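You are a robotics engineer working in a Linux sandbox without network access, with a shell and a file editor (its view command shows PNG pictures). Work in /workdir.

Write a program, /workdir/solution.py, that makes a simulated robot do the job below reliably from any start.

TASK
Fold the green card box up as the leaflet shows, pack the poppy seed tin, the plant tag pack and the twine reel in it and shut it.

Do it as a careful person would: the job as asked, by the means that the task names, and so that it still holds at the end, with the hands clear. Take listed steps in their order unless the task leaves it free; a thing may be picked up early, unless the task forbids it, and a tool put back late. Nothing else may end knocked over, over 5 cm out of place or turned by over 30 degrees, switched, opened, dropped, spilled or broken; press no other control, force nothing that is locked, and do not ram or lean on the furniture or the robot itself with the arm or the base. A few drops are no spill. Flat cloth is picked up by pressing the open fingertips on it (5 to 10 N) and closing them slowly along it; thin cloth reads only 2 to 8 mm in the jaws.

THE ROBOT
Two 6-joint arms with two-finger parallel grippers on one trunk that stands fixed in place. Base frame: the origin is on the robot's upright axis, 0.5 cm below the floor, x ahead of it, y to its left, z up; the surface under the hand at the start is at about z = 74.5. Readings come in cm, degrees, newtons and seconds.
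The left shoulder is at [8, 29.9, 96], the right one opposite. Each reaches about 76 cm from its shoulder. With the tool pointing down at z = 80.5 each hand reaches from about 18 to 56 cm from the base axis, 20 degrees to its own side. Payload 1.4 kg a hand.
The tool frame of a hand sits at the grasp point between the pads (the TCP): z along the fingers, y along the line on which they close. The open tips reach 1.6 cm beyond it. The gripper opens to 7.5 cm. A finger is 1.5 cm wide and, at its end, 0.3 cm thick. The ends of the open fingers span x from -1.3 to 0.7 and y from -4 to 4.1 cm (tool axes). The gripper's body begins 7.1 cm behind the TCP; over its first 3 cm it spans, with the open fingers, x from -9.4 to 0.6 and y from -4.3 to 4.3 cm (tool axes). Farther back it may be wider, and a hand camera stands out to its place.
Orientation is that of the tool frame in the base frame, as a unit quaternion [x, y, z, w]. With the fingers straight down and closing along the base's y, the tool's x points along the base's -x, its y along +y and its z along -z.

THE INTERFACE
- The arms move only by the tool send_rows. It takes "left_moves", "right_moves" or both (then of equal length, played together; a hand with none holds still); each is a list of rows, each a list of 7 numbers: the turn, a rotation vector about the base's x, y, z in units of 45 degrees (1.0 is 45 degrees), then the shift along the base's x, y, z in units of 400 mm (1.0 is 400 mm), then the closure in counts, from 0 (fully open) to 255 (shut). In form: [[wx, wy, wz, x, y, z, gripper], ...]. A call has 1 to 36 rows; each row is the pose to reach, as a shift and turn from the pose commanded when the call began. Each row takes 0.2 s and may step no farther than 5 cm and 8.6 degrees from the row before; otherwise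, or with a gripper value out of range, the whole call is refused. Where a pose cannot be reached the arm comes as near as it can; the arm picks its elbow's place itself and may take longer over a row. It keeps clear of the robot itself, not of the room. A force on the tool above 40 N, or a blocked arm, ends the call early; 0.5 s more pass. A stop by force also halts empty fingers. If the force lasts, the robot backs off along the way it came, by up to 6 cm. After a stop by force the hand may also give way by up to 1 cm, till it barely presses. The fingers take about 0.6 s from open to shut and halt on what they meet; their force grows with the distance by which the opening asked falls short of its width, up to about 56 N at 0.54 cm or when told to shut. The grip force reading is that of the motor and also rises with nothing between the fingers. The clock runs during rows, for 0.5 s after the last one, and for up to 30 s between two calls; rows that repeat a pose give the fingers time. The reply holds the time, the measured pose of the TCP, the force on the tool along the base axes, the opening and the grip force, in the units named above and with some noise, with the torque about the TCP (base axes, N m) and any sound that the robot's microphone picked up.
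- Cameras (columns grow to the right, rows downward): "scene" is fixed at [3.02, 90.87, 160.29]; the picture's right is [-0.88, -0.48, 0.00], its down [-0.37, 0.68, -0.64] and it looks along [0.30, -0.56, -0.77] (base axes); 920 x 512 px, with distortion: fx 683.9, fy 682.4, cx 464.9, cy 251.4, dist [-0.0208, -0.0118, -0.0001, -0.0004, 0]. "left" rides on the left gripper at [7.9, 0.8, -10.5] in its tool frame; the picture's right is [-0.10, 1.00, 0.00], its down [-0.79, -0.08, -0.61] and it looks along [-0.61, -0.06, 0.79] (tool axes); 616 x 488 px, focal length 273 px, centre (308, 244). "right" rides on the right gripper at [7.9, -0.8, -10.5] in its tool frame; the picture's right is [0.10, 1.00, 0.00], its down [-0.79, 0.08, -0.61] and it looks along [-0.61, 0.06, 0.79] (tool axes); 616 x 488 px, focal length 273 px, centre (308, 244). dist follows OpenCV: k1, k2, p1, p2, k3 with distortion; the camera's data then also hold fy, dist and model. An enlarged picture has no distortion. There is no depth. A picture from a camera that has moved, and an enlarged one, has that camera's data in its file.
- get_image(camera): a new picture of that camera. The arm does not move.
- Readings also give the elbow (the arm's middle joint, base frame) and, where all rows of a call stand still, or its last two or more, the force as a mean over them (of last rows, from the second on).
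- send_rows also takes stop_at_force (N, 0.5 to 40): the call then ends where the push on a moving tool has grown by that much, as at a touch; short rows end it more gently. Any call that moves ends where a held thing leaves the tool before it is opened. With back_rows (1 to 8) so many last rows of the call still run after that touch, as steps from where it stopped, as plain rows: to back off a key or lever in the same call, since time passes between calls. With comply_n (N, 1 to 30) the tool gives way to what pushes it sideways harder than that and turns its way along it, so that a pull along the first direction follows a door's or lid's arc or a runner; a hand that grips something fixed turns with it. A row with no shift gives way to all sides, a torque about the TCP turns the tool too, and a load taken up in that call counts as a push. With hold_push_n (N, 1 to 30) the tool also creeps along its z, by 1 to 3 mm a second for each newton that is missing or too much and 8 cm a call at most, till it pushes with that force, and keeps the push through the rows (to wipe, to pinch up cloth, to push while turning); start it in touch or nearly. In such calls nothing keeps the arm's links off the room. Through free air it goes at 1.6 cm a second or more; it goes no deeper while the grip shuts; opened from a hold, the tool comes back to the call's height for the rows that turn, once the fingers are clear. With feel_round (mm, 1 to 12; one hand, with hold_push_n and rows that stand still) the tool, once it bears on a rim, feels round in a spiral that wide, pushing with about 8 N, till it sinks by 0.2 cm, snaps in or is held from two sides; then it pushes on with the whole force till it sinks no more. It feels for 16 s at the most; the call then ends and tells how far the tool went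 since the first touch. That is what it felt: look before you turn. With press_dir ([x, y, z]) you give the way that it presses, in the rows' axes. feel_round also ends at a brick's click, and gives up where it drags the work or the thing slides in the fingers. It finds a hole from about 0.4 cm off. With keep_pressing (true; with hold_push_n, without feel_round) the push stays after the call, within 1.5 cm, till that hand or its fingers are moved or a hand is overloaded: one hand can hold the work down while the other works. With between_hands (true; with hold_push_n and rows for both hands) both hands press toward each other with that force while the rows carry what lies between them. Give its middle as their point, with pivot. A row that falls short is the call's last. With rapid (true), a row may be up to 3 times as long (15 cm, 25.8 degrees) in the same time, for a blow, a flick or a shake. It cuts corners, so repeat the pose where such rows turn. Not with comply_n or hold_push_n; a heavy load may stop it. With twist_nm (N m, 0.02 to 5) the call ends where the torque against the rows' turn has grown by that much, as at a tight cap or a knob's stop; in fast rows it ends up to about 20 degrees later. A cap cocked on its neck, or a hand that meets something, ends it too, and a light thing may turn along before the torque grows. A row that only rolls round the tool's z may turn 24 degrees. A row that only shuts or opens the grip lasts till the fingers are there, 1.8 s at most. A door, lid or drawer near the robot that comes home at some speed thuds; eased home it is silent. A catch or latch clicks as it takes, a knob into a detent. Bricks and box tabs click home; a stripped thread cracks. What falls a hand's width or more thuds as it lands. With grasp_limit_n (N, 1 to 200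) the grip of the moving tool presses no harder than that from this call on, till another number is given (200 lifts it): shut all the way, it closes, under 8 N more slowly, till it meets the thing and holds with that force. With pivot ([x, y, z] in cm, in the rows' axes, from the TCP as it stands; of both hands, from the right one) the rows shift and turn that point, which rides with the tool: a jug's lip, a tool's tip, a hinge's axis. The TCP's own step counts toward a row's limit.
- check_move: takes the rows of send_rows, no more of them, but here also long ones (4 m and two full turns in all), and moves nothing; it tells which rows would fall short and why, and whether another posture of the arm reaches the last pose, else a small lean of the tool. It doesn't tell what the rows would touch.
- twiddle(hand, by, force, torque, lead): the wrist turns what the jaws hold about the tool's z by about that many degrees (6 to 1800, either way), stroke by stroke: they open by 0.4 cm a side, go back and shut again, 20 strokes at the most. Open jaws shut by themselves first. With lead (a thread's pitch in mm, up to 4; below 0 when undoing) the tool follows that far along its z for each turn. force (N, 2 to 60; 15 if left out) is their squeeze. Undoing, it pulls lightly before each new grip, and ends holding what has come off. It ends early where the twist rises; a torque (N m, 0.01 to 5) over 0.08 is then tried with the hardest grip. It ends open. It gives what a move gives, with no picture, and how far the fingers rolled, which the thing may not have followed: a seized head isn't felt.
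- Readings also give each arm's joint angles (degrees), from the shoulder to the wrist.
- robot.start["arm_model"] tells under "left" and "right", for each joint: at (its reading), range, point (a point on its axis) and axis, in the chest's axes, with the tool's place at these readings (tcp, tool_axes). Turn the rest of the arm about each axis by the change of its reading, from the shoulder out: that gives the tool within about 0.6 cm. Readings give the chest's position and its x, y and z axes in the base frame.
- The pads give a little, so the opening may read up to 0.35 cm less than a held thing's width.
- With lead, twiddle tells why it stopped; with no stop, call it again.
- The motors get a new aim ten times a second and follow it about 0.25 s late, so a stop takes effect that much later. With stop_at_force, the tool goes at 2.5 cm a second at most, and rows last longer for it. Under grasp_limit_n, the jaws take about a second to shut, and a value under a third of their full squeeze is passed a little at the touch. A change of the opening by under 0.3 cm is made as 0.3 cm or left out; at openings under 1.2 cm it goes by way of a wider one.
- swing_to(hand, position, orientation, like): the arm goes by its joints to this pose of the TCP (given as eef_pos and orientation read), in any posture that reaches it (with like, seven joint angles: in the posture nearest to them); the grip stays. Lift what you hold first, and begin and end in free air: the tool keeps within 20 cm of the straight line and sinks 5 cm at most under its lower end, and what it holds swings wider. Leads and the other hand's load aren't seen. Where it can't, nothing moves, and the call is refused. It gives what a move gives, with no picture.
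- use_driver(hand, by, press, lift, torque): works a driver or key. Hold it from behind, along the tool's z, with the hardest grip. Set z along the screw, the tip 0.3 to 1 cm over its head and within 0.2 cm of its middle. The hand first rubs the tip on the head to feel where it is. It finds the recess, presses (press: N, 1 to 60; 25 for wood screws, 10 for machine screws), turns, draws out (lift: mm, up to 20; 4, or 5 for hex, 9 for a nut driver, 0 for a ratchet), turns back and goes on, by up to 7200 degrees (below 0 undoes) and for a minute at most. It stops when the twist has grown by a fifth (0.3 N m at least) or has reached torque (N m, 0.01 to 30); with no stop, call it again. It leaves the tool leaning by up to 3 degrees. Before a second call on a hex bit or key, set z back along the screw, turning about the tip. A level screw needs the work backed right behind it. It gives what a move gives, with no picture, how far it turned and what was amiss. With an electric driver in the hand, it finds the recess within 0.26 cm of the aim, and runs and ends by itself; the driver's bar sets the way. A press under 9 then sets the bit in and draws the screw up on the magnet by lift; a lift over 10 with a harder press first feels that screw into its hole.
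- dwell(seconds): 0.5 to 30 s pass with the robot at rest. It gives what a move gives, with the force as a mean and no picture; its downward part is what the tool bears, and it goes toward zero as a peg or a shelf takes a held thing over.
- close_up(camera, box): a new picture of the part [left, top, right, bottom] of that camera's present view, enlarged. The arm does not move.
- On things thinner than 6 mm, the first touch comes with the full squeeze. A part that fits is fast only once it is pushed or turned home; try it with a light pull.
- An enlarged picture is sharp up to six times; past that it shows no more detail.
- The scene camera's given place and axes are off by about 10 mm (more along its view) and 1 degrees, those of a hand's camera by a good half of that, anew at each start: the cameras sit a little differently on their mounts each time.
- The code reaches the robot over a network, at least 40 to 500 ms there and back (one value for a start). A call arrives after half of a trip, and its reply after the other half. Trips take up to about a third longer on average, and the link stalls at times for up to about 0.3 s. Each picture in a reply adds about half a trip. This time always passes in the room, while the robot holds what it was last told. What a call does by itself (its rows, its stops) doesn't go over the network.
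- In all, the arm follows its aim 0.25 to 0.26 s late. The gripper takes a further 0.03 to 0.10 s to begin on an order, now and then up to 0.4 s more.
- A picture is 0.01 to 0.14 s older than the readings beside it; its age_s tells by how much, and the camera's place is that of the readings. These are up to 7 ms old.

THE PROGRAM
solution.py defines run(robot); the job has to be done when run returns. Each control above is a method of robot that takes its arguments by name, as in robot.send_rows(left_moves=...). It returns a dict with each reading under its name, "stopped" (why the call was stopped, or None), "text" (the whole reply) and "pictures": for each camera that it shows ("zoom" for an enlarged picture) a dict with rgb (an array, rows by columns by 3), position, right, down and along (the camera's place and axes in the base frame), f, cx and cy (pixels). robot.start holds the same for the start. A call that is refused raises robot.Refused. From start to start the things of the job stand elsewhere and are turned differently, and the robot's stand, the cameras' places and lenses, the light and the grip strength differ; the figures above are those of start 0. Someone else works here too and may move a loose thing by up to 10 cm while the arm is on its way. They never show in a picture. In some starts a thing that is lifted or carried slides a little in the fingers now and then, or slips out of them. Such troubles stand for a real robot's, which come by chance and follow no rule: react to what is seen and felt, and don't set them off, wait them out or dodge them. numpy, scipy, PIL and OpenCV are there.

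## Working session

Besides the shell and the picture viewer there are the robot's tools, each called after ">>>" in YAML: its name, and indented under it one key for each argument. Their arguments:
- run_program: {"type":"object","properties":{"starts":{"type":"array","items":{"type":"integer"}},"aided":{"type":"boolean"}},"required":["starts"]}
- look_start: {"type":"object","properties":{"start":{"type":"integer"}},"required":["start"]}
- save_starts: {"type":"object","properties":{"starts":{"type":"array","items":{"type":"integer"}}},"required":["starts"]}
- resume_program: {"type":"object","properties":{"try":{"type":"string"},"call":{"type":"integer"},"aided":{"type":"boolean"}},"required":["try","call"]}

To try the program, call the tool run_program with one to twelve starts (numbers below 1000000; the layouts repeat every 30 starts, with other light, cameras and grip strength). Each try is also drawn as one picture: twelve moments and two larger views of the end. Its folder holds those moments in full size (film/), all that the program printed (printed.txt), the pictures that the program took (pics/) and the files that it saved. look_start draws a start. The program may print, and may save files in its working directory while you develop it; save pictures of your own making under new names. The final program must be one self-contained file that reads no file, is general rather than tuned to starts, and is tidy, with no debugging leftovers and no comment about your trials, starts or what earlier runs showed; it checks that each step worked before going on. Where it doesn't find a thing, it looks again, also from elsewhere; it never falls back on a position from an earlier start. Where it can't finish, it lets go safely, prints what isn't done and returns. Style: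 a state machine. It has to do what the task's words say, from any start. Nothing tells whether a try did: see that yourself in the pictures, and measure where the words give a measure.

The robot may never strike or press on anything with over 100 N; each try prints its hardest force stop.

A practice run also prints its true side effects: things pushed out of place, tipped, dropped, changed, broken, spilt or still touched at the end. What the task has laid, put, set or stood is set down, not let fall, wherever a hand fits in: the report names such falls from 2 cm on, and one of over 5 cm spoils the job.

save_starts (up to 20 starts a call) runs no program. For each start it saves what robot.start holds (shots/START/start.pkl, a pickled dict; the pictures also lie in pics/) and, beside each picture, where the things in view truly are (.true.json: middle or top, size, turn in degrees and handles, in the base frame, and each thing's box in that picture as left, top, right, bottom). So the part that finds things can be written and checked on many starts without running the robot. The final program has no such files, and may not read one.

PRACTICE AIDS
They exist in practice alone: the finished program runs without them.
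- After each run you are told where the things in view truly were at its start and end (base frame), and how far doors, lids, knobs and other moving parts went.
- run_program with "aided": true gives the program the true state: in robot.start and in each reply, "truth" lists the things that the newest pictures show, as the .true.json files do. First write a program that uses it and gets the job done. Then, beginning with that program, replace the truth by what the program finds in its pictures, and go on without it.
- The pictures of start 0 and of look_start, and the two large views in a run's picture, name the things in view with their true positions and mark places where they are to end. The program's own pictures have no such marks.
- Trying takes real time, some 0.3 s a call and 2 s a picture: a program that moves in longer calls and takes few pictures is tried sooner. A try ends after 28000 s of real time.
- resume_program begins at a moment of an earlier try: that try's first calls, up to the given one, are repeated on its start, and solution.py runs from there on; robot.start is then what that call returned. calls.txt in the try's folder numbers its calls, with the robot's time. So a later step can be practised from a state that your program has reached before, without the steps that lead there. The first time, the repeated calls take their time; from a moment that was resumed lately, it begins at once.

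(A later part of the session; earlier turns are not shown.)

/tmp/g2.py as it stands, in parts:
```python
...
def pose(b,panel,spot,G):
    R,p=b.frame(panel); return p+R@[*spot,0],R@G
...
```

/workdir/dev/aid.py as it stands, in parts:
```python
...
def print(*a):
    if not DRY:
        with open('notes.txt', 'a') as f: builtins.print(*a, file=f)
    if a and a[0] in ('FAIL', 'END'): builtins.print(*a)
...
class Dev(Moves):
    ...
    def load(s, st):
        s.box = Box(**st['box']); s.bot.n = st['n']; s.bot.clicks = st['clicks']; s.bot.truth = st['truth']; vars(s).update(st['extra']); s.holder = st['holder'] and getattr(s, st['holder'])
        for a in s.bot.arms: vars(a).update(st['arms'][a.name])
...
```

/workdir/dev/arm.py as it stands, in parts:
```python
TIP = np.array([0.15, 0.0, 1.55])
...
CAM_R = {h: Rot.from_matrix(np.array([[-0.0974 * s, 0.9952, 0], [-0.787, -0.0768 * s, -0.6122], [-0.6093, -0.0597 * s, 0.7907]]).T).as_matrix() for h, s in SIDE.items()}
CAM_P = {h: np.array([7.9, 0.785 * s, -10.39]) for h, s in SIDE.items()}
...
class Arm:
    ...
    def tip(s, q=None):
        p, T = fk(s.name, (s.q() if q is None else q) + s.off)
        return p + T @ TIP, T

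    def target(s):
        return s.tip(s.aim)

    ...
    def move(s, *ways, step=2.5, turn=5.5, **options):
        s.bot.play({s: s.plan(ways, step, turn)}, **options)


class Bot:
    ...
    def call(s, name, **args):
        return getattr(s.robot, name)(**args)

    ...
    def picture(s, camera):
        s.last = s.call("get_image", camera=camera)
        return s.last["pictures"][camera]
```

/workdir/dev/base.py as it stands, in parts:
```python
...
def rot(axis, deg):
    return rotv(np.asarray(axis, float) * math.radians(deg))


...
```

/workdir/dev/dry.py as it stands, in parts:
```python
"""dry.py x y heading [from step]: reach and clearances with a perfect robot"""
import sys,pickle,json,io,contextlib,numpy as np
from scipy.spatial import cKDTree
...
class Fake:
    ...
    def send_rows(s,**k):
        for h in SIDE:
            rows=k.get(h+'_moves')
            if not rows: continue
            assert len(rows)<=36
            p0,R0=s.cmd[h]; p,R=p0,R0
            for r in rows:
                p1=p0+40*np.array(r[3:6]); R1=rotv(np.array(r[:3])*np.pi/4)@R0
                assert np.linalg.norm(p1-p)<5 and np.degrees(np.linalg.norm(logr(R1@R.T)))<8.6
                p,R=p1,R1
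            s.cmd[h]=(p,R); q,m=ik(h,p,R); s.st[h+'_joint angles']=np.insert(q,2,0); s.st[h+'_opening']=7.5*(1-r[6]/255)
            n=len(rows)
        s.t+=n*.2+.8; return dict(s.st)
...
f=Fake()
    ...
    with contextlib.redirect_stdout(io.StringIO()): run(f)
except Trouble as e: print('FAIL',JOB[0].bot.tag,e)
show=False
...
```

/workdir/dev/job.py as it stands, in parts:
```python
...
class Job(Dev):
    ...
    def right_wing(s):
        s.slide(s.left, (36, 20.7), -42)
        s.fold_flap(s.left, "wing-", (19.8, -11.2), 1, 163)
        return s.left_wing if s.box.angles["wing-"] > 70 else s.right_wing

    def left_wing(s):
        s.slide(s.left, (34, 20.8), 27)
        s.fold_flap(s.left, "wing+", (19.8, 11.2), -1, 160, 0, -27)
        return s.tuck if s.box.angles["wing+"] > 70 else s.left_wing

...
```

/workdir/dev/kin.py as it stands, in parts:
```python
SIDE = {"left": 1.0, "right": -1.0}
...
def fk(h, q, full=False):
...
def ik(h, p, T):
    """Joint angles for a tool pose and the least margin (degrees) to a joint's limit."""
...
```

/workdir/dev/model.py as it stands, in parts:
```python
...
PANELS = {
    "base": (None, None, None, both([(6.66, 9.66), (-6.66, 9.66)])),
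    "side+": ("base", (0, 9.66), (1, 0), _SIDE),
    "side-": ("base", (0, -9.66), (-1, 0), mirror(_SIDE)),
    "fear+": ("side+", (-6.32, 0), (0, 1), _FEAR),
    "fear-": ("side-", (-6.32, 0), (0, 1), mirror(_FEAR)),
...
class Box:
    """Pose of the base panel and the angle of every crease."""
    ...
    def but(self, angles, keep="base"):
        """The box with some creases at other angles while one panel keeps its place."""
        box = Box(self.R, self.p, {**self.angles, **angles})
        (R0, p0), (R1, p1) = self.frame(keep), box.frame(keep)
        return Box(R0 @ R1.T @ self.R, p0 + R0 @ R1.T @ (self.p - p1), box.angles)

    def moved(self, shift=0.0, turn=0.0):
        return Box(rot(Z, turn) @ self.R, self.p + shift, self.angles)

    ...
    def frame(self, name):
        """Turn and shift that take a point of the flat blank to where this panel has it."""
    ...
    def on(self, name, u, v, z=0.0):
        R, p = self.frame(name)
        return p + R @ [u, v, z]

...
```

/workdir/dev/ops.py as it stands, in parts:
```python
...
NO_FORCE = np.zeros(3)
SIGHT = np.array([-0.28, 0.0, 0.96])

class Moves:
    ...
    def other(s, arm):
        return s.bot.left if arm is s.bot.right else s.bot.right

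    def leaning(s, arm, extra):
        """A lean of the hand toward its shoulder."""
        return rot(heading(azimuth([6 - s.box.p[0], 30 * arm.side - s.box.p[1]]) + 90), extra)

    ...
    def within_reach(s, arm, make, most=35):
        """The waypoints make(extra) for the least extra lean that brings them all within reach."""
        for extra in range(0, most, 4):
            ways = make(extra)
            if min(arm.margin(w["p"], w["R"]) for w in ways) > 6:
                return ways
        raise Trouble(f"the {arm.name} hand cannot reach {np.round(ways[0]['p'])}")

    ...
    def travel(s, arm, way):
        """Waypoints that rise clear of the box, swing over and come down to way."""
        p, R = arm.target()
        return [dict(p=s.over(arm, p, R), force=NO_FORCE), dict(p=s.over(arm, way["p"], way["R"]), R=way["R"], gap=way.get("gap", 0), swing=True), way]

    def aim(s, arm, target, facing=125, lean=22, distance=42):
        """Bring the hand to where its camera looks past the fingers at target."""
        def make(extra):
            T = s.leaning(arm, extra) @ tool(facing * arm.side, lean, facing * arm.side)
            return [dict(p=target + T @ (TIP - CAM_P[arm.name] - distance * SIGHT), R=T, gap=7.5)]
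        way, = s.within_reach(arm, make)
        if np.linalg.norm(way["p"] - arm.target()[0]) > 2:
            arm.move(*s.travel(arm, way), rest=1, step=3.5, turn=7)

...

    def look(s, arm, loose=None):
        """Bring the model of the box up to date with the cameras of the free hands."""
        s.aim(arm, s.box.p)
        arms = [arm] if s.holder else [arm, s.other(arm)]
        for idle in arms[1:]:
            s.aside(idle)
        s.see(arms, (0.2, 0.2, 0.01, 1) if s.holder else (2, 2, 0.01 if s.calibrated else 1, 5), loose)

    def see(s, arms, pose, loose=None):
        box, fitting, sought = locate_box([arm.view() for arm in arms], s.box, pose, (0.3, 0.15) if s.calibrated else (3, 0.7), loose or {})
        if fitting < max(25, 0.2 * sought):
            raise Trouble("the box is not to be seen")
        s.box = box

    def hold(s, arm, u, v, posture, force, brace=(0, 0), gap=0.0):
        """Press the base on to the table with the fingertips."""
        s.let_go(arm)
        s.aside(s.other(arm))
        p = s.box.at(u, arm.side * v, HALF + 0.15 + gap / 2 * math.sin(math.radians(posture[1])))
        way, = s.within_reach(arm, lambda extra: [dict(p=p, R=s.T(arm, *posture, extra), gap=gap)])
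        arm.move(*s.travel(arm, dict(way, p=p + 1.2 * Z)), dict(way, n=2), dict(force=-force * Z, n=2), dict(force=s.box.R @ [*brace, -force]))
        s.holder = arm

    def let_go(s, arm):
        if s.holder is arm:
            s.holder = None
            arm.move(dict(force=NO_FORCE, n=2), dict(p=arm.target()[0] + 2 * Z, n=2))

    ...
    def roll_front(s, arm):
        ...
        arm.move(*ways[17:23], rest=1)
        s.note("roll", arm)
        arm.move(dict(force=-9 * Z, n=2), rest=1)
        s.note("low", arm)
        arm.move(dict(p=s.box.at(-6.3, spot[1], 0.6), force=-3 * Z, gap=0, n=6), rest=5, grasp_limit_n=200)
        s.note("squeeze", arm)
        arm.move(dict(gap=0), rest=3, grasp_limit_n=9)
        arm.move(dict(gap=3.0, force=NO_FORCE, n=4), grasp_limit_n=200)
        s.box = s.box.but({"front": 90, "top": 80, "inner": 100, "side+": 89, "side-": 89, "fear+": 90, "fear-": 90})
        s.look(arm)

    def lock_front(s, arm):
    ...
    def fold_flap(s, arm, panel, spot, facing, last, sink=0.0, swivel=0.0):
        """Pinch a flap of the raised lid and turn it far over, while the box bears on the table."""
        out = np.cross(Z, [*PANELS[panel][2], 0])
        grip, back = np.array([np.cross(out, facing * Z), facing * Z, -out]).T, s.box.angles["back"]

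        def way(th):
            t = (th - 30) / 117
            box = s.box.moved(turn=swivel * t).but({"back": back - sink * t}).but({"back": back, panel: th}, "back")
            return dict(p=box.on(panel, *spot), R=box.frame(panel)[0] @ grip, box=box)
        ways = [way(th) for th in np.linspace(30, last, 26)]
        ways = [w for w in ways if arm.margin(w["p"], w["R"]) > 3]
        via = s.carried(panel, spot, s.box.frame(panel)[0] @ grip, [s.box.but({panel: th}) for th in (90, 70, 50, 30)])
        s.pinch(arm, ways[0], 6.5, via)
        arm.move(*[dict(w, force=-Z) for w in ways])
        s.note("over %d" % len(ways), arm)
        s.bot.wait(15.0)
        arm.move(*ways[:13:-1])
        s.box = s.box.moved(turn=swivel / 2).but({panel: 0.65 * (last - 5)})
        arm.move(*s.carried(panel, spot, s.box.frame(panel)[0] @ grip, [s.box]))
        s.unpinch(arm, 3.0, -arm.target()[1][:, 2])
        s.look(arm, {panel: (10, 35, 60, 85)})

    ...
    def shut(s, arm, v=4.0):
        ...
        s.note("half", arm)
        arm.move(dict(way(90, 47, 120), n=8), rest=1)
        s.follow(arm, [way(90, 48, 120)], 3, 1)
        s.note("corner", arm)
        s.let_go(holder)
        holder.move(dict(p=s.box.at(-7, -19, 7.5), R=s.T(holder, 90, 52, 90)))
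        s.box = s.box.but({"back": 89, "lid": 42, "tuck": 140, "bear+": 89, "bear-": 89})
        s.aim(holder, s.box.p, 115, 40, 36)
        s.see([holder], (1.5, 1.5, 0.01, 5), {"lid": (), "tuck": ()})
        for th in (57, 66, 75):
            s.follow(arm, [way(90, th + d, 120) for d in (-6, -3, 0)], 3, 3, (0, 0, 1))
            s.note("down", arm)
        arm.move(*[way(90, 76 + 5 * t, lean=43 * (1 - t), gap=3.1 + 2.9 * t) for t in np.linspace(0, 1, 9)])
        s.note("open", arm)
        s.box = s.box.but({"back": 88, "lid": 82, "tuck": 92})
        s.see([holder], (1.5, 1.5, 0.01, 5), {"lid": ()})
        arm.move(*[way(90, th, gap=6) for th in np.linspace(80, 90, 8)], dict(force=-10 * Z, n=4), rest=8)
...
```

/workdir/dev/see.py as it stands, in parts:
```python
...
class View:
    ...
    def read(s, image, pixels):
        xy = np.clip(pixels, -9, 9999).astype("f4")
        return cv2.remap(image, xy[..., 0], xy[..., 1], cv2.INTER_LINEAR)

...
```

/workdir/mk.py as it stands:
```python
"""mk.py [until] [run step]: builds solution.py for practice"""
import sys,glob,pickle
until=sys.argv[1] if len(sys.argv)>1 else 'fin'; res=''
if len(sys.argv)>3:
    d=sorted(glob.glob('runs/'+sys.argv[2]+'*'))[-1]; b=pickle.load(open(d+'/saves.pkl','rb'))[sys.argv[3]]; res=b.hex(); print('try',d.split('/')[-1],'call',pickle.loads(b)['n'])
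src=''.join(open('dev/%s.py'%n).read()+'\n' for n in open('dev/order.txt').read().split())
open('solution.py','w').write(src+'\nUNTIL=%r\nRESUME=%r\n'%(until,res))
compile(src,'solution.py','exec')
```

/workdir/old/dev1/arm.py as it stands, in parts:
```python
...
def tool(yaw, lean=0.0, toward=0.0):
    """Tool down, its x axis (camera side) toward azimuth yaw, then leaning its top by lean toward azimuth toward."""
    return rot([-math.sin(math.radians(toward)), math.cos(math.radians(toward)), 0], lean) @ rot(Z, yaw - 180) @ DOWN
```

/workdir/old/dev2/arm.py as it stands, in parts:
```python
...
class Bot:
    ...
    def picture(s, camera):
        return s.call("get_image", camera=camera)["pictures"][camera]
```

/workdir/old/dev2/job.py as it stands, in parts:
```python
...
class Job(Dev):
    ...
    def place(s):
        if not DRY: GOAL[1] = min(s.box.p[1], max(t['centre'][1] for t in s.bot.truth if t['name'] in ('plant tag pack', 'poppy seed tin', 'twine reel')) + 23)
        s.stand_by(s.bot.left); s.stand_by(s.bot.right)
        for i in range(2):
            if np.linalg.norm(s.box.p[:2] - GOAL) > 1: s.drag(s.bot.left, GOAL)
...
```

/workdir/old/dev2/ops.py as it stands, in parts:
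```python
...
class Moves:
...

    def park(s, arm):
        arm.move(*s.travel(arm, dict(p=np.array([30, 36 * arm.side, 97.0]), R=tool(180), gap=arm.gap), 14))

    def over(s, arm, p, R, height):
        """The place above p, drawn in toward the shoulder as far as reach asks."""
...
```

```bash
cd /workdir && python3 - <<'EOF'
a=open('dev/arm.py').read()
a=a.replace('''        s.last = s.call("get_image", camera=camera)
        return s.last["pictures"][camera]''','''        return s.call("get_image", camera=camera)["pictures"][camera]''')
open('dev/arm.py','w').write(a)
EOF
cat > /tmp/p.py <<'EOF'
for n in 'base kin model see arm'.split(): exec(open('dev/%s.py'%n).read())
np.set_printoptions(suppress=True,linewidth=200,precision=1)
for h,sd in SIDE.items():
  res=[]
  for az in range(100,181,10):
   for lean in (25,30,35,40,45):
    for tw in (70,80,90,100,110,120,130):
     for dist in (42,46,50,54):
      T=tool(az*sd,lean,tw*sd); d=T@[-.28,0,.96]; o=-dist*d-T@CAM_P[h]; tip=o+T@TIP
      if tip[2]<17 or abs(tip[1])<23: continue
      ms=[ik(h,np.r_[b,74.5]+o,T) for b in ((42.5,7),(42.5,22),(34,21),(36,8),(50,27),(33,21),(47,33),(39,29))]
      m=[x[1] for x in ms]
      res.append((min(min(m[:4]),min(m[4:])+(8 if sd>0 else 40)),az,lean,tw,dist,tip,np.array(m),max(x[0][2] for x in ms if x[0] is not None).round()))
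  for r in sorted(res,key=lambda r:-r[0])[:7]: print(h,*r[1:])
EOF
python3 /tmp/p.py
```

```text
Traceback (most recent call last):
  File "/tmp/p.py", line 13, in <module>
    res.append((min(min(m[:4]),min(m[4:])+(8 if sd>0 else 40)),az,lean,tw,dist,tip,np.array(m),max(x[0][2] for x in ms if x[0] is not None).round()))
                                                                                               ~~~^^^^^^^^^^^^^^^^^^^^^^^^^^^^^^^^^^^^^^^^^
ValueError: max() iterable argument is empty
```

```bash
cd /workdir && sed -i 's/max(x\[0\]\[2\] for x in ms if x\[0\] is not None).round()/round(max([0]+[x[0][2] for x in ms if x[0] is not None]))/' /tmp/p.py && python3 /tmp/p.py
```

```text
left 130 40 120 50 [-15.5  23.1  23.8] [ 13.7  -5.8 -13.5  -1.8  -9.  -14.6 -20.7 -15.7] 124
left 150 45 120 50 [-17.8  23.3  21.9] [ 12.5  -6.7 -13.4  -4.9  -9.7 -14.3 -22.4 -16.9] 130
left 140 45 120 50 [-17.2  24.1  21.5] [ 12.6  -6.5 -13.1  -4.5  -9.8 -13.9 -22.6 -16.8] 130
left 130 45 120 50 [-16.5  24.8  21.2] [ 12.8  -6.3 -15.2  -4.   -9.9 -17.2 -23.  -16.8] 130
left 120 40 100 46 [-6.7 23.4 21.8] [ 10.  -13.2 -11.    6.  -15.9 -11.3 -21.8 -24.1] 109
left 110 40 100 46 [-5.9 23.8 21.5] [ 10.  -13.2 -10.9   6.1 -16.1 -11.2 -22.  -24.2] 109
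left 100 40 100 46 [-5.1 24.1 21.4] [ 10.  -13.3 -16.7   6.2 -16.3 -18.1 -22.2 -24.3] 109
right 100 40 110 46 [ -8.3 -23.2  21.3] [43.  56.5 51.1 42.7 51.6 50.  52.3 59. ] 131
right 110 45 100 46 [ -6.2 -25.6  19.3] [37.  55.  46.9 39.  52.9 45.2 57.1 62.5] 130
right 100 45 100 46 [ -5.4 -25.9  19.2] [37.  54.9 46.7 39.  53.  45.1 57.3 62.4] 130
right 120 45 100 46 [ -7.  -25.2  19.6] [37.  55.1 47.1 39.  52.7 45.5 56.9 62.6] 130
right 130 45 100 46 [ -7.6 -24.7  19.9] [37.  55.2 47.4 38.9 52.5 45.8 56.7 62.7] 129
right 140 45 100 46 [ -8.2 -24.1  20.4] [36.9 55.3 47.8 38.9 52.3 46.2 56.4 62.8] 129
right 150 45 100 46 [ -8.7 -23.5  20.9] [36.9 55.4 48.2 38.9 52.  46.6 56.  62.9] 128
```

```bash
cd /workdir && cat > /tmp/p.py <<'EOF'
for n in 'base kin model see arm'.split(): exec(open('dev/%s.py'%n).read())
np.set_printoptions(suppress=True,linewidth=200,precision=0)
res=[]
for az in (130,145,160):
   for lean in (15,20,25,30):
    for tw in (100,115,130):
     for o in ((-4,22,18),(-4,24,17),(-7,23,18)):
      M=[];Q=[]
      for h,sd in SIDE.items():
        T=tool(az*sd,lean,tw*sd); p=np.array(o)*[1,sd,1]-T@TIP
        ms=[ik(h,np.r_[b,74.5]+p,T) for b in ((42.5,7),(42.5,22),(34,21),(36,8),(50,27),(33,21),(47,33),(39,29))]
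        M.append([x[1] for x in ms]); Q+=[x[0][2] for x in ms if x[0] is not None]
      d=-(p+T@CAM_P[h])@(T@CAM_R[h]); M=np.array(M)
      res.append((min(M[:,:4].min(),M[0].min()+6),az,lean,tw,o,M[0],M[1],d[:2]/d[2]*273+[308,244],round(max(Q))))
for r in sorted(res,key=lambda r:-r[0])[:12]: print(*r[1:])
EOF
python3 /tmp/p.py
```

```text
130 15 130 (-7, 23, 18) [30. 22. 22. 28. 14. 21.  9. 18.] [ 34.  29.  34.  35.   5.  35. -15.  25.] [357. 235.] 123
130 20 130 (-7, 23, 18) [33. 23. 21. 30. 15. 20.  9. 17.] [39. 37. 41. 40. 23. 41.  7. 34.] [359. 219.] 125
130 25 130 (-7, 23, 18) [36. 23. 20. 32. 15. 19.  8. 16.] [45. 45. 48. 45. 34. 48. 28. 42.] [360. 203.] 128
145 15 130 (-7, 23, 18) [30. 22. 22. 28. 12. 21.  7. 17.] [ 34.  29.  35.  35.   5.  35. -14.  26.] [387. 221.] 121
130 20 130 (-4, 22, 18) [34. 23. 23. 33. 13. 23.  7. 18.] [ 38.  34.  40.  40. -10.  40. -16.  30.] [374. 209.] 120
130 30 130 (-7, 23, 18) [39. 23. 19. 33. 16. 18.  7. 14.] [50. 53. 54. 44. 44. 54. 41. 51.] [363. 187.] 131
130 25 130 (-4, 22, 18) [37. 24. 23. 35. 14. 22.  7. 17.] [44. 42. 47. 46. 23. 47.  3. 40.] [376. 194.] 123
130 15 130 (-4, 22, 18) [30. 22. 23. 30. 11. 23.  7. 18.] [ 32.  25.  33.  35. -17.  33. -22.  20.] [372. 225.] 118
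145 20 130 (-7, 23, 18) [33. 22. 21. 30. 13. 21.  7. 16.] [39. 37. 41. 40. 23. 41.  9. 34.] [385. 205.] 124
130 30 130 (-4, 22, 18) [41. 25. 22. 37. 15. 22.  7. 16.] [50. 51. 54. 50. 37. 54. 26. 49.] [379. 178.] 126
145 25 130 (-7, 23, 18) [36. 23. 20. 32. 14. 20.  6. 15.] [45. 45. 48. 45. 34. 48. 29. 43.] [383. 188.] 126
130 15 130 (-4, 24, 17) [31. 23. 25. 31. 11. 24.  6. 19.] [ 35.  30.  36.  37. -12.  36. -17.  26.] [378. 237.] 119
```

```bash
cd /workdir && python3 - <<'EOF'
o=open('dev/ops.py').read()
i=o.index("    def aim(s"); j=o.index("    def look(s")
o=o[:i]+'''    def post(s, arm, place, facing, lean):
        """Bring the open hand to place(T), leaning to the side that its camera is on."""
        def make(extra):
            T = s.leaning(arm, extra) @ tool(facing * arm.side, lean, facing * arm.side)
            return [dict(p=place(T), R=T, gap=7.5)]
        way, = s.within_reach(arm, make)
        s.let_go(arm)
        if np.linalg.norm(way["p"] - arm.target()[0]) > 2:
            arm.move(*s.travel(arm, way), rest=1, step=3.5, turn=7)

    def aim(s, arm, target, facing=125, lean=22, distance=42):
        """Bring the hand to where its camera looks past the fingers at target."""
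        s.post(arm, lambda T: target + T @ (TIP - CAM_P[arm.name] - distance * SIGHT), facing, lean)

    def aside(s, arm):
        s.post(arm, lambda T: s.box.p + [-4, 23 * arm.side, 18], 130, 30)

'''+o[j:]
open('dev/ops.py','w').write(o)
EOF
python3 mk.py && time python3 dev/dry.py 42.5 21 0 | cut -c1-400
```

```text
FAIL front_crease the fingers have not got hold of the card
place ikl 13.7 ikr 5.9 -far -4.8 r.finger/side- 0.1 r.finger/fear- 0.1 r.finger/front 0.3 r.body/table 1.7 r.body/goods -0.7 r.cam/goods 2.0
right_side ikl 14.8 -far 4.9 ikr 12.6 r.finger/side- 0.1 r.finger/goods -0.3 r.body/goods 1.6
left_side ikl 9.5 -far -8.4 ikr 7.9 r.body/side- 0.7 r.body/bear- 1.4 r.g/plate 2.0 l.finger/side+ 0.0
left_front_ear ikl 14.8 r.body/side- 0.7 r.body/bear- 1.4 -far 5.2 l.finger/fear+ 0.2
right_front_ear ikr 7.9 r.body/side- 0.7 r.body/bear- 1.4 r.g/plate 3.1 ikl 14.8 -far -7.9 r.finger/fear- 0.2
front_crease ikl 11.9 -far -7.0 ikr 12.6 l.finger/side+ 0.0
time 214
real	0m6.918s
user	0m7.097s
sys	0m0.024s
```

```bash
cd /workdir && sed -i "s|s.st\[h+'_opening'\]=7.5\*(1-r\[6\]/255)|s.st[h+'_opening']=max(.2,7.5*(1-r[6]/255))|" dev/dry.py && python3 dev/dry.py 42.5 21 0 front_crease | cut -c1-500; python3 dev/dry.py 42.5 7.5 0 | cut -c1-400 | grep -E "FAIL|plate|ghost|/R"
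```

```text
FAIL tuck the left hand cannot reach [29. 53. 92.]
front_crease ikl 11.9 -far -7.6 ikr 12.6 l.finger/side+ 0.0
front_wall ikl 14.8 -far 2.2 ikr 12.6 r.arm/plate 3.2 r.g/plate 3.2 r.finger/inner 0.1 l.finger/side+ 0.0 l.finger/bear+ 0.0 r.finger/fear- 0.0 r.finger/front 0.1 r.finger/top 0.2
front_tabs ikr 12.6 l.finger/side+ 0.5 l.finger/bear+ 0.4 Larm/Rarm 0.3 ghost/real 0.3 ghost/ghost 0.3 Lcam/Rfinger 1.4 Lcam/Rbody 1.6 r.finger/front 0.5 r.finger/top 0.1 r.finger/inner 0.1 r.g/plate 3.2 ikl 14.8 -far 4.9
left_back_ear ikl 12.6 l.finger/side- 0.1 Larm/Rfinger 2.6 ghost/real 2.6 ghost/ghost 2.6 ikr 34.3 -far -14.5 r.finger/side- 0.5 l.finger/bear+ 0.1
right_back_ear ikr 11.9 r.finger/side- 0.5 ikl 12.6 -far -3.9 l.finger/side+ 0.5 r.finger/bear- 0.1
back_wall ikl 5.4 l.finger/side+ 0.0 -far -13.4 ikr 18.3 -q3 -161.1 l.cam/table 2.1
right_wing ikl 11.3 l.finger/side- 0.1 Larm/Rfinger 0.1 Larm/Rbody 0.1 ghost/real 0.0 ghost/ghost 0.0 Lbody/Rfinger 0.0 ikr 53.1 Lfinger/Rfinger 0.1 Lbody/Rbody 0.1 Larm/Rarm 0.1 Lcam/Rfinger 0.1 Lbody/Rarm 0.7 Larm/Rcam 0.1 Lbody/Rcam 0.3 l.finger/wing- 0.0
left_wing ikl 9.2 Lbody/Rfinger 2.8 Larm/Rbody 0.7 ghost/real 0.7 ghost/ghost 0.7 Larm/Rfinger 0.7 Larm/Rarm 3.0 l.finger/side- 0.1 Lcam/Rfinger 1.4 ikr 53.6 -far -9.0 l.finger/wing+ 0.1 l.body/lid 0.7 l.body/tuck 0.8 l.arm/tuck 1.5
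tuck ikl 9.2 Lcam/Rfinger 1.8 ghost/real 1.8 ghost/ghost 1.8 l.finger/side- 0.0 -far 5.7
time 545
FAIL tuck the left hand cannot reach [29. 53. 92.]
front_wall ikl 15.5 -far -1.5 ikr 26.1 r.arm/plate 2.7 r.g/plate 2.7 r.finger/inner 0.1 l.finger/side+ 0.0 l.finger/bear+ 0.0 r.finger/fear- 0.0 r.finger/front 0.1 r.finger/top 0.2
front_tabs ikr 26.1 l.finger/side+ 0.5 l.finger/bear+ 0.4 ghost/ghost 1.5 Lcam/Rfinger 1.4 ghost/real 1.4 Lcam/Rbody 1.6 r.finger/front 0.5 r.finger/top 0.1 r.finger/inner 0.1 ikl 14.7 -far 8.2
left_back_ear ikl 2.5 -far -14.3 l.finger/side- 0.1 Larm/Rfinger 2.6 ghost/real 2.6 ghost/ghost 2.6 Larm/Rbody 2.9 ikr 49.9 r.finger/side- 0.5 l.finger/bear+ 0.1
right_wing ikl 6.2 -far 34.5 l.finger/side- 0.1 ikr 50.3 Lfinger/Rfinger 0.1 Lbody/Rfinger 0.0 Lbody/Rbody 0.1 ghost/real 0.0 ghost/ghost 0.0 Larm/Rfinger 0.1 Larm/Rbody 0.1 Larm/Rarm 0.1 Lcam/Rfinger 0.1 Lbody/Rarm 0.7 Larm/Rcam 0.1 Lbody/Rcam 0.3 l.finger/wing- 0.0
left_wing ikl 9.2 Lbody/Rfinger 2.8 Larm/Rbody 0.7 ghost/real 0.7 ghost/ghost 0.7 Larm/Rfinger 0.7 Larm/Rarm 3.0 l.finger/side- 0.1 Lcam/Rfinger 1.4 ikr 53.6 -far -9.0 l.finger/wing+ 0.1 l.body/lid 0.7 l.body/tuck 0.8 l.arm/tuck 1.5
tuck ikl 9.2 Lcam/Rfinger 1.8 ghost/real 1.8 ghost/ghost 1.8 l.finger/side- 0.0 -far 5.7
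```

```bash
cd /workdir && cat > dev/flapopt.py <<'EOF'
for n in 'base kin model see arm'.split(): exec(open('dev/%s.py'%n).read())
np.set_printoptions(suppress=True,linewidth=200,precision=0)
SPH=np.load('dev/spheres.npy')[:15]
def plate(q):
    p,T,P,A=fk('left',q,True); C=[]
    for x in SPH:
        k=int(x[0])
        if k==3: C.append(T@x[1:4]+p)
        else:
            a,b=((1,2),(2,3),(3,4))[k]; e=P[b]-P[a]; e/=np.linalg.norm(e); C.append(x[1:4]@np.array([e,A[1],np.cross(e,A[1])])+P[b])
    C=np.array(C); return (np.maximum(C[:,0]-14,np.maximum(C[:,2]-91,80-C[:,2]))-SPH[:,4]).min()
def ways(pose,panel,spot,facing,last,sink=0,swivel=0,back=33,z=74.3):
    B=Box(rot(Z,pose[2]),np.r_[pose[:2],z]).but({'back':back})
    out=np.cross(Z,[*PANELS[panel][2],0]); grip=np.array([np.cross(out,facing*Z),facing*Z,-out]).T; W=[]
    for th in (90,70,50,30):
        b=B.but({panel:th}); R=b.frame(panel)[0]@grip; W.append((b.on(panel,*spot)-4.2*R[:,2],R))
    for th in np.linspace(30,last,8):
        t=(th-30)/117; b=B.moved(turn=swivel*t).but({'back':back-sink*t}).but({'back':back,panel:th},'back'); W.append((b.on(panel,*spot),b.frame(panel)[0]@grip))
    return [ik('left',p-R@TIP,R) for p,R in W]
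if __name__=='__main__':
  for a in (((36,20.7,-42),'wing-',(19.8,-11.2),1,163),((34,20.8,27),'wing+',(19.8,11.2),-1,160,0,-27),((35,21.5,92),'tuck',(25.5,5.5),-1,130,23)):
    W=ways(*a); print(a[1],np.array([w[1] for w in W]),np.array([plate(w[0]) for w in W if w[0] is not None]),W[0][0],W[3][0],W[-1][0])
EOF
python3 dev/flapopt.py
```

```text
wing- [ 64.  64.  41.  23.  23.  41.  63.  66.  65.  44.  24. -23.] [13. 11.  8.  8.  9. 11. 12. 13. 12. 11.  8.] [ 36.  18. 111.  19.  87.  -5.] [ 64.  57.  67.  64. 155.  47.] None
wing+ [51. 45. 44. 23. 24. 44. 54. 57. 64. 47. 30. -7.] [14. 13. 11. 11. 12. 13. 13. 13. 13. 12.  9.  4.] [ -5.   7. 124.  18. 102.  19.] [-42.  34. 110.  30.  25. -31.] [ 24.  80.  33.  95. 161.  65.]
tuck [35. 33. 24. 11. 21. 30. 38. 46. 47. 44. 42. 35.] [12. 13. 14. 12. 12. 12. 12. 12. 12. 12. 12. 12.] [  2.   7. 122.  53. 123.   4.] [-41.  27.  94.  77.  69. -42.] [  3.  30. 132.  25. 143.   8.]
```

```bash
cd /workdir && sed -i "s/except Trouble as e: print('FAIL',JOB\[0\].bot.tag,e)/except Trouble as e: import traceback; print('FAIL',JOB[0].bot.tag,e,[f.name for f in traceback.extract_tb(e.__traceback__)],JOB[0].box.p)/" dev/dry.py && python3 dev/dry.py 42.5 21 0 goods | cut -c1-500
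cat > /tmp/o.py <<'EOF'
exec(open('dev/flapopt.py').read().split("if __name__")[0])
for name,spot,facing,H,SW in (('wing-',(19.8,-11.2),1,range(-70,-9,6),range(-30,41,10)),('wing+',(19.8,11.2),-1,range(9,70,6),range(-60,11,10))):
    res=[]
    for x in (32,34,36):
     for y in (19,22,25):
      for h in H:
        for sw in SW:
          for sink in (0,-10):
            W=ways((x,y,h),name,spot,facing,165,sink,sw); m=[w[1] for w in W]
            if min(m)>-10: res.append((min(m),x,y,h,sw,sink,np.array(m),round(min(plate(w[0]) for w in W),1)))
    for x in (32,34,36):
      for sink in (0,-10):
        for r in sorted([r for r in res if r[1]==x and r[5]==sink],key=lambda r:-r[0])[:2]: print(name,*r[1:])
EOF
python3 /tmp/o.py
```

```text
FAIL tuck the left hand cannot reach [29. 53. 92.] ['<module>', 'run', 'tuck', 'fold_flap', 'pinch', 'move', 'plan', 'solve'] [35.   21.5  74.65]
time 545
wing- 32 19 -46 40 0 [57. 60. 40. 18. 23. 39. 58. 68. 66. 53. 33. 14.] 2.4
wing- 32 22 -40 40 0 [55. 59. 39. 16. 23. 39. 58. 65. 63. 53. 33. 13.] 5.2
wing- 32 19 -46 40 -10 [57. 60. 40. 18. 23. 39. 57. 60. 56. 54. 33. 14.] 2.4
wing- 32 22 -40 40 -10 [55. 59. 39. 16. 23. 38. 57. 58. 53. 52. 33. 14.] 5.2
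wing- 34 19 -46 40 0 [61. 63. 40. 22. 23. 40. 59. 72. 71. 53. 33. 14.] 3.6
wing- 34 22 -40 40 0 [59. 61. 40. 20. 23. 39. 59. 70. 69. 53. 33. 14.] 7.1
wing- 34 19 -46 40 -10 [61. 63. 40. 22. 23. 39. 58. 64. 61. 53. 33. 14.] 3.6
wing- 34 22 -40 40 -10 [59. 61. 40. 20. 23. 39. 58. 62. 58. 53. 33. 14.] 7.1
wing- 36 25 -34 40 0 [62. 64. 40. 22. 23. 40. 59. 72. 72. 53. 33. 14.] 8.4
wing- 36 22 -40 40 0 [63. 64. 41. 23. 23. 40. 60. 71. 74. 53. 33. 14.] 8.3
wing- 36 25 -34 40 -10 [62. 64. 40. 22. 23. 39. 58. 65. 62. 53. 33. 14.] 8.4
wing- 36 22 -40 40 -10 [63. 64. 41. 23. 23. 40. 59. 67. 63. 53. 33. 14.] 8.4
wing+ 32 22 9 -60 0 [54. 56. 40. 22. 23. 39. 57. 68. 63. 59. 39. 22.] 8.5
wing+ 32 25 15 -60 0 [52. 55. 40. 21. 23. 39. 57. 66. 61. 58. 39. 22.] 9.2
wing+ 32 22 9 -60 -10 [54. 56. 40. 22. 23. 38. 56. 60. 54. 49. 41. 24.] 6.8
wing+ 32 19 9 -60 -10 [53. 53. 41. 23. 23. 39. 58. 61. 56. 53. 39. 21.] 7.0
wing+ 34 22 9 -60 0 [58. 61. 40. 22. 23. 39. 57. 71. 69. 60. 41. 24.] 8.7
wing+ 34 25 15 -60 0 [57. 59. 40. 22. 23. 39. 57. 71. 67. 59. 40. 23.] 8.8
wing+ 34 19 9 -60 -10 [58. 58. 41. 23. 23. 40. 58. 66. 61. 57. 40. 23.] 8.5
wing+ 34 22 15 -60 -10 [56. 56. 41. 23. 23. 40. 58. 63. 59. 55. 39. 22.] 9.8
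wing+ 36 19 9 -60 0 [64. 63. 42. 23. 23. 40. 59. 69. 74. 58. 39. 23.] 9.1
wing+ 36 22 15 -60 0 [61. 60. 42. 23. 23. 40. 59. 70. 75. 58. 39. 22.] 9.3
wing+ 36 25 21 -60 -10 [59. 59. 42. 23. 23. 40. 58. 67. 62. 58. 40. 23.] 9.6
wing+ 36 22 15 -60 -10 [61. 60. 42. 23. 23. 40. 58. 69. 64. 59. 41. 24.] 9.4
```

```bash
cd /workdir && cat > /tmp/d.py <<'EOF'
src=open('dev/dry.py').read().replace("JOB[0].box.p)","JOB[0].box.p,JOB[0].box.angles); tb=e.__traceback__; L=[f.f_locals for f,_ in traceback.walk_tb(tb)]; print([w.get('p') for w in L[-2]['ways']],L[-2]['w'],L[-2]['p'])")
exec(src)
EOF
python3 /tmp/d.py 42.5 21 0 goods | cut -c1-900
```

```text
FAIL tuck the left hand cannot reach [29. 53. 92.] ['<module>', 'run', 'tuck', 'fold_flap', 'pinch', 'move', 'plan', 'solve'] [35.   21.5  74.65] {'base': 0.0, 'side+': 89, 'side-': 89, 'fear+': 90, 'fear-': 90, 'bear+': 81, 'bear-': 81, 'front': 90, 'top': 88, 'inner': 92, 'back': 36, 'lid': 0.5, 'wing+': 100.75, 'wing-': 102.7, 'tuck': 0.0}
[array([26.12652098, 32.80403564, 99.46130535]), array([28.50699622, 45.96256503, 90.64903407]), array([28.50699622, 45.96256503, 90.64903407]), array([28.68667762, 49.35545759, 91.51241016]), array([28.87932099, 52.99310869, 91.56117487]), array([29.06169069, 56.43676392, 90.78944645]), array([31.93270628, 86.10502008, 81.03058962]), None] {'p': array([28.87932099, 52.99310869, 91.56117487]), 'R': array([[-1.99280371,  0.16860995, -0.12407301],
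       [-0.37545441,  1.71571379, -0.35880077],
       [-0.06691663,  0.0840835 , -1.19426949]]), 'gap': 6.5} [33.10546772 51.12049264 96.87627384]
time 545
```

```bash
cd /workdir && python3 - <<'EOF'
m=open('dev/model.py').read()
m=m.replace('''        box = Box(self.R, self.p, {**self.angles, **angles})
        (R0, p0), (R1, p1) = self.frame(keep), box.frame(keep)
        return Box(R0 @ R1.T @ self.R, p0 + R0 @ R1.T @ (self.p - p1), box.angles)''','''        shape = Box(np.eye(3), np.zeros(3), {**self.angles, **angles})
        (R0, p0), (R1, p1) = self.frame(keep), shape.frame(keep)
        return Box(R0 @ R1.T, p0 - R0 @ R1.T @ p1, shape.angles)''')
open('dev/model.py','w').write(m)
o=open('dev/ops.py').read()
o=o.replace('''    def look(s, arm''','''    def park(s, arm):
        s.post(arm, lambda T: np.array([30, 32 * arm.side, 96.0]), 150, 10)

    def look(s, arm''')
o=o.replace('''        s.aside(s.other(arm))
        arm.move(*s.travel(arm, first)''','''        s.park(s.other(arm))
        arm.move(*s.travel(arm, first)''')
o=o.replace('''"fear+": 90, "fear-": 90})
        s.look(arm)''','''"fear+": 90, "fear-": 90})
        s.aside(arm)
        s.see([arm], HELD)''')
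o=o.replace('''(0.2, 0.2, 0.01, 1) if s.holder else (2, 2, 0.01 if s.calibrated else 1, 5)''','''HELD if s.holder else FREE if s.calibrated else UNKNOWN''')
o=o.replace('''SIGHT = np''','''HELD, FREE, UNKNOWN = (0.2, 0.2, 0.01, 1), (2, 2, 0.01, 5), (3, 3, 1, 10)  # how far the box may be off: x, y, z, turn
SIGHT = np''').replace('(1.5, 1.5, 0.01, 5)','FREE').replace('0.65 * (last - 5)','0.635 * (last - 11)')
open('dev/ops.py','w').write(o)
j=open('dev/job.py').read()
j=j.replace('(36, 20.7), -42','(36, 22), -40').replace('1, 163)','1, 157, 0, 32)').replace('(34, 20.8), 27','(34.5, 22), 20').replace('-1, 160, 0, -27','-1, 157, 0, -42')
open('dev/job.py','w').write(j)
k=open('mk.py').read()
k=k.replace("RESUME=%r\\n'%(until,res)","RESUME=%r\\nCHEAT=%r\\n'%(until,res,bool(os.environ.get('CHEAT')))").replace('import sys','import os,sys')
open('mk.py','w').write(k)
EOF
python3 mk.py && python3 dev/dry.py 42.5 21 0 front_wall | cut -c1-500
```

```text
front_wall ikl 14.8 -far 2.2 ikr 44.0 r.arm/plate 3.2 r.g/plate 3.2 r.finger/inner 0.1 l.finger/side+ 0.0 l.finger/bear+ 0.0 r.finger/fear- 0.0 r.finger/front 0.1 r.finger/top 0.2
front_tabs ikr 28.0 l.finger/side+ 0.5 l.finger/bear+ 0.4 ghost/ghost 0.9 Larm/Rarm 2.7 ghost/real 1.4 Lcam/Rfinger 1.4 Lcam/Rbody 1.6 r.finger/front 0.5 r.finger/top 0.1 r.finger/inner 0.1 r.g/plate 3.2 ikl 14.8 -far 4.9
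left_back_ear ikr 20.6 ikl 12.6 l.finger/side- 0.1 -far -14.5 r.finger/side- 0.5 l.finger/bear+ 0.1
right_back_ear ikr 11.9 r.finger/side- 0.5 ikl 12.6 -far -3.9 l.finger/side+ 0.5 r.finger/bear- 0.1
back_wall ikl 5.4 l.finger/side+ 0.0 -far -13.4 ikr 18.3 -q3 -161.1 l.cam/table 2.1
right_wing ikr 20.6 ikl 10.2 l.finger/side- 0.1 l.finger/wing- 0.0 l.body/lid 0.2 l.body/tuck 0.2 l.cam/bear+ 1.4 l.finger/lid 0.5
left_wing ikr 20.6 ikl 8.8 l.finger/side- 0.1 -far -10.1 l.finger/wing+ 0.1 l.body/lid 0.2 l.body/tuck 0.2 l.cam/bear- 1.2 l.finger/lid 0.5 l.arm/wing- 1.2
tuck ikr 20.6 ikl 8.8 l.finger/side- 0.1 -far 1.0 l.finger/tuck 0.0 l.finger/lid 0.2
goods ikr 6.3 ikl 9.7 -far 9.9 l.finger/side- 0.1 r.finger/goods -1.8 r.finger/top 0.1 r.finger/inner 0.1 r.cam/goods 1.8 r.finger/wing- 0.0 r.cam/fear- 0.1 r.cam/front 0.3 r.cam/top 0.2 r.cam/inner 0.3 r.cam/side- 0.7
lid ikr 22.5 r.cam/goods 0.9 r.finger/fear- 0.2 r.finger/top 0.1 r.finger/inner 0.1 r.cam/table 3.3 r.finger/front 0.2 r.g/plate 1.5 ikl 12.4 -far -8.7 l.finger/lid 0.0 l.body/tuck 1.3 l.finger/tuck 0.1 ghost/real 0.5 Lfinger/Rbody 0.8 Lfinger/Rfinger 1.0 Lbody/Rbody 1.2 Lbody/Rfinger 0.5 ghost/ghost 0.7 Larm/Rfinger 2.6 l.g/plate 1.7 -q3 -161.8 l.arm/plate 2.2 l.finger/top 0.1 l.finger/inner 0.1 l.finger/front 0.3
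finish ikl 26.4 -far 6.1 ikr 22.5
time 788
```

```bash
cd /workdir && python3 mk.py right_side
```

```text
(no output)
```

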